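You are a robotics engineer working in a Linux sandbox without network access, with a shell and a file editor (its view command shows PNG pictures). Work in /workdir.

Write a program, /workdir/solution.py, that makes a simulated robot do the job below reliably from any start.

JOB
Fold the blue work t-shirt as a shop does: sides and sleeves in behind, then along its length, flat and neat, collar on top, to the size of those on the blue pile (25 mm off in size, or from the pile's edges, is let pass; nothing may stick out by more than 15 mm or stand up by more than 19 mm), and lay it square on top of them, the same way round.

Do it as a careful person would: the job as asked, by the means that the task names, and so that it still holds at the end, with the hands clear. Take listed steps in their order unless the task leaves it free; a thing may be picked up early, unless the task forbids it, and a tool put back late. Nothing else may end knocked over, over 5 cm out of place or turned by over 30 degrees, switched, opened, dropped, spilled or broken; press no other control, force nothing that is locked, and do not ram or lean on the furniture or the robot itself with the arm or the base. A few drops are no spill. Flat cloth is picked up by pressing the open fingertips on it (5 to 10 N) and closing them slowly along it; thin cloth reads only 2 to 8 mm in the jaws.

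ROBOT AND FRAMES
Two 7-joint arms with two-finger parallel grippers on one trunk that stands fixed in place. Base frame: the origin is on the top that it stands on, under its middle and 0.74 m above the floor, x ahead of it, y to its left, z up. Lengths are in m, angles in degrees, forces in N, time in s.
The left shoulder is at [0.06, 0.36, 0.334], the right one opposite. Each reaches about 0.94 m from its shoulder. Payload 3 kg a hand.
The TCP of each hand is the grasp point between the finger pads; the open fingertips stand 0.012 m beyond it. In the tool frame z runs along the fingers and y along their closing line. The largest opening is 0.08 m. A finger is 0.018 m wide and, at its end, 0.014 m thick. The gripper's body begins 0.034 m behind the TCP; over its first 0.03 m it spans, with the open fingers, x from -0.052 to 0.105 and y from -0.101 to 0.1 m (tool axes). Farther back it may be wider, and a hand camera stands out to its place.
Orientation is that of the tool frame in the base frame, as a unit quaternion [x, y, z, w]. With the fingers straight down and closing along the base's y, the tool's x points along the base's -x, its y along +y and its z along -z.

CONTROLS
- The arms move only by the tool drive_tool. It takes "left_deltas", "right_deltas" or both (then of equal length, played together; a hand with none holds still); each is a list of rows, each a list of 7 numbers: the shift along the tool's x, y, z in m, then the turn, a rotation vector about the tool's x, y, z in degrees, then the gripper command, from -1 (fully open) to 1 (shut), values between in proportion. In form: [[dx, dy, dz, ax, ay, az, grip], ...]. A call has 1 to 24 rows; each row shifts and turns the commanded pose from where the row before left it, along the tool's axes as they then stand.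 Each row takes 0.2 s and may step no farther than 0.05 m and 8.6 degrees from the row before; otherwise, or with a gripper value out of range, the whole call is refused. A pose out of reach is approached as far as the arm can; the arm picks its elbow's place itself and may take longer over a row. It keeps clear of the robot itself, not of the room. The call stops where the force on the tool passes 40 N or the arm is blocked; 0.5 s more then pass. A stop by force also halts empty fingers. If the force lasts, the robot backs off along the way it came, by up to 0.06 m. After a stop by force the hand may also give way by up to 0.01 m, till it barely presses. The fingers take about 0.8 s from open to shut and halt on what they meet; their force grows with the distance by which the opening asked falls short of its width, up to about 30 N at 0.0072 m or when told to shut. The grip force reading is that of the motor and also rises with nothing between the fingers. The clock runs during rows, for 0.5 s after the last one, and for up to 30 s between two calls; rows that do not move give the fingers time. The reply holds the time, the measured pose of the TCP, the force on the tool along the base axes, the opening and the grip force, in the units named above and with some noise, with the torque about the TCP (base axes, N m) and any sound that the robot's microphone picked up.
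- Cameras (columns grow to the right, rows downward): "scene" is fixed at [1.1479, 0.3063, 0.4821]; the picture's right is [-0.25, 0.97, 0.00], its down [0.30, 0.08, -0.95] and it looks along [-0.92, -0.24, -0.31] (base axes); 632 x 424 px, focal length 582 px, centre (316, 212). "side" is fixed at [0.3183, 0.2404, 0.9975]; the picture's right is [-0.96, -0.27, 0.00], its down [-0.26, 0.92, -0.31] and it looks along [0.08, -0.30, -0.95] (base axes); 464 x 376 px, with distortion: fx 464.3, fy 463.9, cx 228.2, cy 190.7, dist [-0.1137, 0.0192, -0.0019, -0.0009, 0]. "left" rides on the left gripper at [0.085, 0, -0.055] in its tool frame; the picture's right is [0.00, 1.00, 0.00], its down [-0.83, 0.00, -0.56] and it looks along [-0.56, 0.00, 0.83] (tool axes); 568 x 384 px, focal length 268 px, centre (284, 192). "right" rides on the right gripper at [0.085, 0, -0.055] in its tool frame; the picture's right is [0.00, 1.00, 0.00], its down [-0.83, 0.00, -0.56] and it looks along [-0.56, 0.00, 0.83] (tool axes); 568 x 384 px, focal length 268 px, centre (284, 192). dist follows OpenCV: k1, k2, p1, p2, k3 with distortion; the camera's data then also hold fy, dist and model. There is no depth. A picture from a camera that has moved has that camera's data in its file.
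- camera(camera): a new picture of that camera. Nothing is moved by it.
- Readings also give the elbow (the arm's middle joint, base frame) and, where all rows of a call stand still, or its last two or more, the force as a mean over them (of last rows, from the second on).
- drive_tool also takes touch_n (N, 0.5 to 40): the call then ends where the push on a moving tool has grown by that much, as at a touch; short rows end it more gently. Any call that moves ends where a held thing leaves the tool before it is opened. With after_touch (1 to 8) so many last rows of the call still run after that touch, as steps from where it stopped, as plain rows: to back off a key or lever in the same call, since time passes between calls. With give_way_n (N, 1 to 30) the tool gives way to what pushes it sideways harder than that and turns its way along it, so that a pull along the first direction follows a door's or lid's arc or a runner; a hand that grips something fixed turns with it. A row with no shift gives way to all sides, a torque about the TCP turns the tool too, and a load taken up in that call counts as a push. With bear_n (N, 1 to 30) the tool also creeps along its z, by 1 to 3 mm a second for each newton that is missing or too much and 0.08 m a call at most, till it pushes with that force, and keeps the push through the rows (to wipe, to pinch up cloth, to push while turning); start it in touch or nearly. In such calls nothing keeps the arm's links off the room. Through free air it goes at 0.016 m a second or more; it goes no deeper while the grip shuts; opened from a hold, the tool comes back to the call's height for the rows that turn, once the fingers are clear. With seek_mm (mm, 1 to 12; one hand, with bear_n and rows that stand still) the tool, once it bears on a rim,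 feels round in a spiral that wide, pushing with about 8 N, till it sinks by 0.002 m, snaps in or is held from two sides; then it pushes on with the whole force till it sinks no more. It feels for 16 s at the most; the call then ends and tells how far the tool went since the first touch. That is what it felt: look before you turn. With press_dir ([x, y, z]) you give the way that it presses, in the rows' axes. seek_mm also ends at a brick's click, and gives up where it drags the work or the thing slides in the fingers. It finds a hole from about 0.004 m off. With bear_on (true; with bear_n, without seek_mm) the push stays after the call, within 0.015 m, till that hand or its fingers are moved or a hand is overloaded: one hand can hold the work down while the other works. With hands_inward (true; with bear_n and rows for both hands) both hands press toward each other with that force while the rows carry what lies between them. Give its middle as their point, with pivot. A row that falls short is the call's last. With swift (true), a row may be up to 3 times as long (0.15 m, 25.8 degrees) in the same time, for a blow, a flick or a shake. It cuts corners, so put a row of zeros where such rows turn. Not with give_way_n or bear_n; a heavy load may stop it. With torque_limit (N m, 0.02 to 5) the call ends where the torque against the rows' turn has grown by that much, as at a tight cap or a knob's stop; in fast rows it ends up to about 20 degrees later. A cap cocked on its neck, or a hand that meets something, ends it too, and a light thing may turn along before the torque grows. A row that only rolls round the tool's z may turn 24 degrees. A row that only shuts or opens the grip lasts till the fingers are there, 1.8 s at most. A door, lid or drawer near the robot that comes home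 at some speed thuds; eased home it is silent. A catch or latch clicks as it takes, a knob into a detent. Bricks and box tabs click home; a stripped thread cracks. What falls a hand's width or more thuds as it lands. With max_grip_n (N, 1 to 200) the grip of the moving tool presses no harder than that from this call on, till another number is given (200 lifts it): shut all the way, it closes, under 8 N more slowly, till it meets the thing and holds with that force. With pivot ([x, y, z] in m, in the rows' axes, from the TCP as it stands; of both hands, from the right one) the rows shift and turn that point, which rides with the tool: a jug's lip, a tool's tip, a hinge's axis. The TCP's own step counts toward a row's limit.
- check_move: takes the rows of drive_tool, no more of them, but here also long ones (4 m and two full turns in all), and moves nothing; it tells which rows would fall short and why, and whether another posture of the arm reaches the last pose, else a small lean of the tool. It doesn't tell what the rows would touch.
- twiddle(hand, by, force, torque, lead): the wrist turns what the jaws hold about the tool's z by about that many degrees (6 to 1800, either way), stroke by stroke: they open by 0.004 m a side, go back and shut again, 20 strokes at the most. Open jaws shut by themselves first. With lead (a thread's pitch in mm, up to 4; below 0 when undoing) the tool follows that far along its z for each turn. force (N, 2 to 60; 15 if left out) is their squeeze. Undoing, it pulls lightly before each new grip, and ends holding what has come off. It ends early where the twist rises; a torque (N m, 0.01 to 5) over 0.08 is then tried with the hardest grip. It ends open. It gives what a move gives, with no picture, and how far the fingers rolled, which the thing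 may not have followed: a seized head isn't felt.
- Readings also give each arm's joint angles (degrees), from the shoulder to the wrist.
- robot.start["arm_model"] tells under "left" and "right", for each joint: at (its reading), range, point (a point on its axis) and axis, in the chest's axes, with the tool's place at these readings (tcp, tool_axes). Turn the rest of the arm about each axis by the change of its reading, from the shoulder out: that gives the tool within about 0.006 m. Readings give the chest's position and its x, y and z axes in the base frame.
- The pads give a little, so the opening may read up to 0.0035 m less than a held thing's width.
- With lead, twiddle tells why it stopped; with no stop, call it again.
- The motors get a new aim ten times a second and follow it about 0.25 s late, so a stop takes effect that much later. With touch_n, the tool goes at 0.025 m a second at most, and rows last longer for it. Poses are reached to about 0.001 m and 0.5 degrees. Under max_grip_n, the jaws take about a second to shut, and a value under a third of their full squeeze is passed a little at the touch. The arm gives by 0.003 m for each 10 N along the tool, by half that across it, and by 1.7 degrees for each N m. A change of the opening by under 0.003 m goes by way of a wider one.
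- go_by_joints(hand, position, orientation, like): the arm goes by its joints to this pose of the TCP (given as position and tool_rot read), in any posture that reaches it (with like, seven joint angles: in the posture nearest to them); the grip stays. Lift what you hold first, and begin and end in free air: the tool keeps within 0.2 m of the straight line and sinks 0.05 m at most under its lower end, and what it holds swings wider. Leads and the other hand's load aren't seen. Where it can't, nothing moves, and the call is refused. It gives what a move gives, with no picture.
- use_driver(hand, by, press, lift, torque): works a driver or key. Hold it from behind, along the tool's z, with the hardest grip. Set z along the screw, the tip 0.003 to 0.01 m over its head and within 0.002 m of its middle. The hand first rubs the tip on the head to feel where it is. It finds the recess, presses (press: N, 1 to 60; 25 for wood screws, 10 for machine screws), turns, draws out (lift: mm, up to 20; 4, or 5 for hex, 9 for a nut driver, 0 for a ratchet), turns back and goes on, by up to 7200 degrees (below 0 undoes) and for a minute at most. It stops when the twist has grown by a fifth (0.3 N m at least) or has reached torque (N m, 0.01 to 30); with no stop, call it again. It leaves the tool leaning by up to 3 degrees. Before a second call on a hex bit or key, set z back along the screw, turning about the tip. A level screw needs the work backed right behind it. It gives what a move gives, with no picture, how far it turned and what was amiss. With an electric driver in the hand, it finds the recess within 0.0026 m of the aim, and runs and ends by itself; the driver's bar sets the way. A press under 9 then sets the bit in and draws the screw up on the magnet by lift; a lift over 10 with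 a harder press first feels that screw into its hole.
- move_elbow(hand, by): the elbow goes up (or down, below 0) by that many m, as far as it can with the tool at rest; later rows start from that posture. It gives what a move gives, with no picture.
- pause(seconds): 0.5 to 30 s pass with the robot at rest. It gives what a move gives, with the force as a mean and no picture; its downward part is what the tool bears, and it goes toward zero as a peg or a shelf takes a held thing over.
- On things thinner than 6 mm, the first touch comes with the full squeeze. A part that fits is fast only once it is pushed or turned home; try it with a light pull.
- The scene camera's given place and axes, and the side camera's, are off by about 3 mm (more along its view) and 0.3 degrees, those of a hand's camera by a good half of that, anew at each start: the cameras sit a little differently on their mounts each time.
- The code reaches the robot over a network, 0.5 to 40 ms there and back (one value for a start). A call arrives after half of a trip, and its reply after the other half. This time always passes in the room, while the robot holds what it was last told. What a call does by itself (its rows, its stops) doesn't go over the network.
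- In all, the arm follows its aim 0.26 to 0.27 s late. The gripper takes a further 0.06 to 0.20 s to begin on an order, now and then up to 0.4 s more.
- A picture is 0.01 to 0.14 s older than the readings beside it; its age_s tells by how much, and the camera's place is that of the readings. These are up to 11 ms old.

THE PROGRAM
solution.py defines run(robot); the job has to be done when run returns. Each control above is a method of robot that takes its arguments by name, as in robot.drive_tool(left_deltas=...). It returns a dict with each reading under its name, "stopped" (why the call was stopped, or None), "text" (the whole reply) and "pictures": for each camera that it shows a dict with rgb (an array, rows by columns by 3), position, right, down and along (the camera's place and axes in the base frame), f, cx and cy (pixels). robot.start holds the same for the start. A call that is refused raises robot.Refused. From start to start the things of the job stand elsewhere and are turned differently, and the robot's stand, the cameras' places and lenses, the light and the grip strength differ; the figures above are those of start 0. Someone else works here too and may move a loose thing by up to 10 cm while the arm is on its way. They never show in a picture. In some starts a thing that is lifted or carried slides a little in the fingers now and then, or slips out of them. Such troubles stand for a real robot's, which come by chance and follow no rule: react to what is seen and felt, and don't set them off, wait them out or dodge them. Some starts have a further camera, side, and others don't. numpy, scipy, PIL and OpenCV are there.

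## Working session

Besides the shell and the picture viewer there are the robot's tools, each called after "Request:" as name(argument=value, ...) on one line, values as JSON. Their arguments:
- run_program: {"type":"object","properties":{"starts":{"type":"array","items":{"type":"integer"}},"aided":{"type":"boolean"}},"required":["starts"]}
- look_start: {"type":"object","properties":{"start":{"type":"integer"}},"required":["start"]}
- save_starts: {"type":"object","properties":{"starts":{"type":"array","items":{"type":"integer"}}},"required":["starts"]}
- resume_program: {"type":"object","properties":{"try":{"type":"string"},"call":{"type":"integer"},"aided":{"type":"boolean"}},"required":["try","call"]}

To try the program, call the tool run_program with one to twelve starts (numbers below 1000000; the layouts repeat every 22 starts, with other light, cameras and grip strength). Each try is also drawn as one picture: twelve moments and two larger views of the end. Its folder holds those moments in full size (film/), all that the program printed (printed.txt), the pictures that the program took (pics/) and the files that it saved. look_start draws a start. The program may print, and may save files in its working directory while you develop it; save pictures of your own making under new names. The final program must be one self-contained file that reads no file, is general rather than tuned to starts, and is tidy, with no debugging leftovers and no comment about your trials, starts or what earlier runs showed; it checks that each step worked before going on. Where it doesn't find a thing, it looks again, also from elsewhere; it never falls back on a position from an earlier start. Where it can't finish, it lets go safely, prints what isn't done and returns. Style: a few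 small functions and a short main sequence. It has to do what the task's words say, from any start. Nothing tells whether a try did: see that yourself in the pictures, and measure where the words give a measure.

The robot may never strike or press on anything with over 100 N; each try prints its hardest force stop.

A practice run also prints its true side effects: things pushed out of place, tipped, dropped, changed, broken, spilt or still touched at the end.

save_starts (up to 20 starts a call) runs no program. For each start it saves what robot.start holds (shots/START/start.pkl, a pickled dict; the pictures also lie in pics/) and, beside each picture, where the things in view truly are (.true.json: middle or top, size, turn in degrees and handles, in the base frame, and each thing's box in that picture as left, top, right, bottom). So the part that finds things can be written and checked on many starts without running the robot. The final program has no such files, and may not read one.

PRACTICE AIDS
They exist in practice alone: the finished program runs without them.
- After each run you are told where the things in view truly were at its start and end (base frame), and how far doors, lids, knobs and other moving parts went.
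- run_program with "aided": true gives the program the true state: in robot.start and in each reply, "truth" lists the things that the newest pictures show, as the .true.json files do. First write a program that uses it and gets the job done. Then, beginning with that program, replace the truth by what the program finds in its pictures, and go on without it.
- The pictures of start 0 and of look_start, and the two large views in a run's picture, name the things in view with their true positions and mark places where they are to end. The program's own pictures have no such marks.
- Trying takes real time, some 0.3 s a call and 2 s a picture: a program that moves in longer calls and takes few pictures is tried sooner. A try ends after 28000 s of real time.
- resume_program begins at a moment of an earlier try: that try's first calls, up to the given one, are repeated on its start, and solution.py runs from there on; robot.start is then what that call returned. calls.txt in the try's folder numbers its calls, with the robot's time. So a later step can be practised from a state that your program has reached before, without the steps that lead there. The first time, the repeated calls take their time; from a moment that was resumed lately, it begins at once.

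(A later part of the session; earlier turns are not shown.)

Request:
run_program(starts=[0,1,2,3,4,6,7,8,9,10,11,16], aided=true)

```text
start 0: the program ran to its end; ended at 154 s after 79 calls; force stops 7, the hardest at 41 N; side effects: crew pile was pushed out of place; crew pile was pushed out of place; crew pile is still touched; picture: runs/023_start0/film.png
truly, at the start (base frame, m): blue work t-shirt middle [0.313, 0.057, 0.016], its own corners (two of the hem, then the upper outer ends) [[0.307, -0.207, 0.002], [0.347, 0.244, 0.002], [0.387, 0.236, 0.029], [0.187, -0.102, 0.001]], the middle of its top edge [0.14, 0.18, 0.002], 45% lying open; folded work t-shirt middle [0.305, 0.6, 0.029], turned 96.0 degrees; folded work t-shirt middle [0.291, 0.588, 0.009], turned 94.0 degrees
truly, at the end (base frame, m): blue work t-shirt middle [0.353, -0.198, 0.018], its own corners (two of the hem, then the upper outer ends) [[0.423, -0.248, 0.002], [0.268, -0.26, 0.005], [0.252, -0.272, 0.002], [0.352, -0.266, 0.001]], the middle of its top edge [0.405, -0.378, 0.002], 35% lying open; folded work t-shirt middle [0.38, 0.483, 0.009], turned -179.0 degrees; folded work t-shirt middle [0.37, 0.442, 0.029], turned -177.0 degrees

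start 1: the program ran to its end; ended at 196 s after 118 calls; force stops 6, the hardest at 47 N; side effects: crew pile was pushed out of place; picture: runs/023_start1/film.png
truly, at the start (base frame, m): blue work t-shirt middle [0.343, 0.13, 0.016], its own corners (two of the hem, then the upper outer ends) [[0.287, -0.128, 0.002], [0.412, 0.307, 0.002], [0.45, 0.292, 0.029], [0.19, -0.001, 0.001]], the middle of its top edge [0.197, 0.284, 0.002], 45% lying open; folded work t-shirt middle [0.267, 0.69, 0.029], turned 104.0 degrees; folded work t-shirt middle [0.255, 0.679, 0.009], turned 101.0 degrees
truly, at the end (base frame, m): blue work t-shirt middle [0.392, 0.332, 0.047], its own corners (two of the hem, then the upper outer ends) [[0.539, 0.243, 0.013], [0.227, 0.246, 0.048], [0.413, 0.249, 0.044], [0.396, 0.25, 0.053]], the middle of its top edge [0.438, 0.138, 0.041], 35% lying open; folded work t-shirt middle [0.383, 0.304, 0.009], turned -179.0 degrees; folded work t-shirt middle [0.375, 0.295, 0.029], turned -177.0 degrees

start 2: the program ran to its end; ended at 150 s after 79 calls; force stops 7, the hardest at 40 N; side effects: crew pile was pushed out of place; crew pile is still touched; picture: runs/023_start2/film.png
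truly, at the start (base frame, m): blue work t-shirt middle [0.349, 0.15, 0.016], its own corners (two of the hem, then the upper outer ends) [[0.364, -0.114, 0.002], [0.367, 0.339, 0.002], [0.408, 0.335, 0.029], [0.237, -0.018, 0.001]], the middle of its top edge [0.166, 0.258, 0.002], 45% lying open; folded work t-shirt middle [0.201, 0.612, 0.029], turned 91.0 degrees; folded work t-shirt middle [0.184, 0.607, 0.009], turned 88.0 degrees
truly, at the end (base frame, m): blue work t-shirt middle [0.39, -0.149, 0.012], its own corners (two of the hem, then the upper outer ends) [[0.489, -0.171, 0.001], [0.265, -0.219, 0.002], [0.375, -0.205, 0.001], [0.493, -0.183, 0.001]], the middle of its top edge [0.446, -0.341, 0.002], 33% lying open; folded work t-shirt middle [0.392, 0.379, 0.009], turned -179.0 degrees; folded work t-shirt middle [0.383, 0.366, 0.029], turned -177.0 degrees

start 3: the program ran to its end; ended at 185 s after 113 calls; force stops 7, the hardest at 40 N; side effects: crew pile was pushed out of place; crew shirt is still touched; picture: runs/023_start3/film.png
truly, at the start (base frame, m): blue work t-shirt middle [0.351, 0.114, 0.016], its own corners (two of the hem, then the upper outer ends) [[0.356, -0.15, 0.002], [0.377, 0.302, 0.002], [0.417, 0.297, 0.029], [0.232, -0.05, 0.001]], the middle of its top edge [0.173, 0.229, 0.002], 45% lying open; folded work t-shirt middle [0.234, 0.637, 0.029], turned 100.0 degrees; folded work t-shirt middle [0.22, 0.622, 0.009], turned 98.0 degrees
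truly, at the end (base frame, m): blue work t-shirt middle [0.391, 0.307, 0.05], its own corners (two of the hem, then the upper outer ends) [[0.474, 0.229, 0.054], [0.236, 0.181, 0.042], [0.372, 0.215, 0.048], [0.395, 0.196, 0.046]], the middle of its top edge [0.409, 0.114, 0.041], 33% lying open; folded work t-shirt middle [0.379, 0.297, 0.029], turned -177.0 degrees; folded work t-shirt middle [0.385, 0.274, 0.009], turned -180.0 degrees

start 4: the program ran to its end; ended at 154 s after 80 calls; force stops 7, the hardest at 40 N; side effects: crew pile was pushed out of place; crew pile is still touched; picture: runs/023_start4/film.png
truly, at the start (base frame, m): blue work t-shirt middle [0.348, 0.133, 0.016], its own corners (two of the hem, then the upper outer ends) [[0.319, -0.129, 0.002], [0.399, 0.317, 0.002], [0.438, 0.306, 0.029], [0.209, -0.014, 0.001]], the middle of its top edge [0.187, 0.271, 0.002], 45% lying open; folded work t-shirt middle [0.314, 0.7, 0.029], turned 82.0 degrees; folded work t-shirt middle [0.298, 0.701, 0.009], turned 79.0 degrees
truly, at the end (base frame, m): blue work t-shirt middle [0.389, -0.134, 0.018], its own corners (two of the hem, then the upper outer ends) [[0.477, -0.199, 0.002], [0.245, -0.224, 0.013], [0.391, -0.183, 0.014], [0.418, -0.203, 0.001]], the middle of its top edge [0.435, -0.324, 0.002], 34% lying open; folded work t-shirt middle [0.392, 0.52, 0.009], turned -179.0 degrees; folded work t-shirt middle [0.387, 0.488, 0.029], turned -177.0 degrees

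start 6: the program ran to its end; ended at 148 s after 79 calls; force stops 7, the hardest at 40 N; side effects: crew pile was pushed out of place; crew pile was pushed out of place; crew pile is still touched; picture: runs/023_start6/film.png
truly, at the start (base frame, m): blue work t-shirt middle [0.4, 0.058, 0.016], its own corners (two of the hem, then the upper outer ends) [[0.431, -0.204, 0.002], [0.407, 0.248, 0.002], [0.447, 0.246, 0.029], [0.298, -0.117, 0.001]], the middle of its top edge [0.211, 0.155, 0.002], 45% lying open; folded work t-shirt middle [0.306, 0.607, 0.029], turned 96.0 degrees; folded work t-shirt middle [0.292, 0.595, 0.009], turned 93.0 degrees
truly, at the end (base frame, m): blue work t-shirt middle [0.372, -0.149, 0.015], its own corners (two of the hem, then the upper outer ends) [[0.444, -0.206, 0.009], [0.249, -0.248, 0.002], [0.371, -0.215, 0.005], [0.346, -0.258, 0.003]], the middle of its top edge [0.403, -0.35, 0.002], 33% lying open; folded work t-shirt middle [0.384, 0.526, 0.009], turned -179.0 degrees; folded work t-shirt middle [0.375, 0.48, 0.029], turned -177.0 degrees

start 7: the program ran to its end; ended at 148 s after 79 calls; force stops 7, the hardest at 40 N; side effects: crew pile was pushed out of place; crew pile was pushed out of place; crew pile is still touched; picture: runs/023_start7/film.png
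truly, at the start (base frame, m): blue work t-shirt middle [0.356, 0.062, 0.016], its own corners (two of the hem, then the upper outer ends) [[0.352, -0.202, 0.002], [0.388, 0.249, 0.002], [0.428, 0.242, 0.029], [0.231, -0.097, 0.001]], the middle of its top edge [0.182, 0.184, 0.002], 45% lying open; folded work t-shirt middle [0.258, 0.623, 0.029], turned 105.0 degrees; folded work t-shirt middle [0.246, 0.613, 0.009], turned 102.0 degrees
truly, at the end (base frame, m): blue work t-shirt middle [0.388, -0.153, 0.016], its own corners (two of the hem, then the upper outer ends) [[0.521, -0.157, 0.011], [0.255, -0.223, 0.002], [0.371, -0.205, 0.003], [0.437, -0.203, 0.002]], the middle of its top edge [0.421, -0.349, 0.002], 35% lying open; folded work t-shirt middle [0.392, 0.48, 0.009], turned -179.0 degrees; folded work t-shirt middle [0.386, 0.443, 0.029], turned -178.0 degrees

start 8: the program ran to its end; ended at 153 s after 80 calls; force stops 7, the hardest at 45 N; side effects: crew pile was pushed out of place; crew pile is still touched; picture: runs/023_start8/film.png
truly, at the start (base frame, m): blue work t-shirt middle [0.357, 0.101, 0.016], its own corners (two of the hem, then the upper outer ends) [[0.377, -0.162, 0.002], [0.372, 0.29, 0.002], [0.412, 0.287, 0.029], [0.248, -0.069, 0.001]], the middle of its top edge [0.172, 0.206, 0.002], 45% lying open; folded work t-shirt middle [0.289, 0.683, 0.029], turned 87.0 degrees; folded work t-shirt middle [0.273, 0.684, 0.009], turned 84.0 degrees
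truly, at the end (base frame, m): blue work t-shirt middle [0.367, -0.185, 0.013], its own corners (two of the hem, then the upper outer ends) [[0.535, -0.208, 0.013], [0.252, -0.295, 0.003], [0.376, -0.297, 0.001], [0.386, -0.266, 0.019]], the middle of its top edge [0.397, -0.382, 0.002], 36% lying open; folded work t-shirt middle [0.389, 0.489, 0.009], turned -178.0 degrees; folded work t-shirt middle [0.378, 0.46, 0.029], turned -177.0 degrees

start 9: the program ran to its end; ended at 105 s after 48 calls; force stops 0; side effects: crew pile was pushed out of place; crew shirt is still touched; picture: runs/023_start9/film.png
truly, at the start (base frame, m): blue work t-shirt middle [0.353, 0.101, 0.016], its own corners (two of the hem, then the upper outer ends) [[0.381, -0.161, 0.002], [0.362, 0.291, 0.002], [0.403, 0.289, 0.029], [0.248, -0.072, 0.001]], the middle of its top edge [0.165, 0.201, 0.002], 45% lying open; folded work t-shirt middle [0.235, 0.641, 0.029], turned 94.0 degrees; folded work t-shirt middle [0.22, 0.632, 0.009], turned 92.0 degrees
truly, at the end (base frame, m): blue work t-shirt middle [0.415, -0.116, 0.075], its own corners (two of the hem, then the upper outer ends) [[0.489, 0.021, 0.312], [0.528, 0.025, 0.086], [0.439, -0.221, 0.001], [0.373, -0.233, 0.008]], the middle of its top edge [0.421, -0.352, 0.002], 32% lying open

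start 10: the program ran to its end; ended at 127 s after 67 calls; force stops 0; side effects: crew pile was pushed out of place; picture: runs/023_start10/film.png
truly, at the start (base frame, m): blue work t-shirt middle [0.36, 0.021, 0.016], its own corners (two of the hem, then the upper outer ends) [[0.341, -0.243, 0.002], [0.402, 0.206, 0.002], [0.442, 0.196, 0.029], [0.227, -0.132, 0.001]], the middle of its top edge [0.192, 0.151, 0.002], 45% lying open; folded work t-shirt middle [0.257, 0.619, 0.029], turned 89.0 degrees; folded work t-shirt middle [0.24, 0.617, 0.009], turned 87.0 degrees
truly, at the end (base frame, m): blue work t-shirt middle [0.364, -0.156, 0.016], its own corners (two of the hem, then the upper outer ends) [[0.441, -0.246, 0.002], [0.27, -0.219, 0.013], [0.294, -0.228, 0.001], [0.392, -0.218, 0.022]], the middle of its top edge [0.406, -0.36, 0.002], 36% lying open

start 11: the program ran to its end; ended at 150 s after 79 calls; force stops 7, the hardest at 40 N; side effects: crew pile was pushed out of place; picture: runs/023_start11/film.png
truly, at the start (base frame, m): blue work t-shirt middle [0.338, 0.137, 0.016], its own corners (two of the hem, then the upper outer ends) [[0.342, -0.127, 0.002], [0.364, 0.325, 0.002], [0.405, 0.319, 0.029], [0.219, -0.027, 0.001]], the middle of its top edge [0.16, 0.253, 0.002], 45% lying open; folded work t-shirt middle [0.202, 0.625, 0.029], turned 92.0 degrees; folded work t-shirt middle [0.185, 0.619, 0.009], turned 89.0 degrees
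truly, at the end (base frame, m): blue work t-shirt middle [0.398, -0.095, 0.009], its own corners (two of the hem, then the upper outer ends) [[0.521, -0.152, 0.006], [0.223, -0.184, 0.02], [0.312, -0.204, 0.008], [0.433, -0.192, 0.001]], the middle of its top edge [0.469, -0.293, 0.002], 37% lying open; folded work t-shirt middle [0.388, 0.43, 0.009], turned -179.0 degrees; folded work t-shirt middle [0.379, 0.417, 0.029], turned -177.0 degrees

start 16: the program ran to its end; ended at 155 s after 80 calls; force stops 7, the hardest at 40 N; side effects: crew pile was pushed out of place; picture: runs/023_start16/film.png
truly, at the start (base frame, m): blue work t-shirt middle [0.346, 0.065, 0.016], its own corners (two of the hem, then the upper outer ends) [[0.407, -0.192, 0.002], [0.331, 0.254, 0.002], [0.372, 0.257, 0.029], [0.265, -0.12, 0.001]], the middle of its top edge [0.147, 0.14, 0.002], 45% lying open; folded work t-shirt middle [0.317, 0.622, 0.029], turned 81.0 degrees; folded work t-shirt middle [0.301, 0.622, 0.009], turned 78.0 degrees
truly, at the end (base frame, m): blue work t-shirt middle [0.385, -0.167, 0.015], its own corners (two of the hem, then the upper outer ends) [[0.551, -0.228, 0.006], [0.259, -0.23, 0.002], [0.414, -0.221, 0.015], [0.393, -0.262, 0.001]], the middle of its top edge [0.415, -0.356, 0.002], 33% lying open; folded work t-shirt middle [0.392, 0.258, 0.009], turned -179.0 degrees; folded work t-shirt middle [0.386, 0.257, 0.029], turned -177.0 degrees
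```

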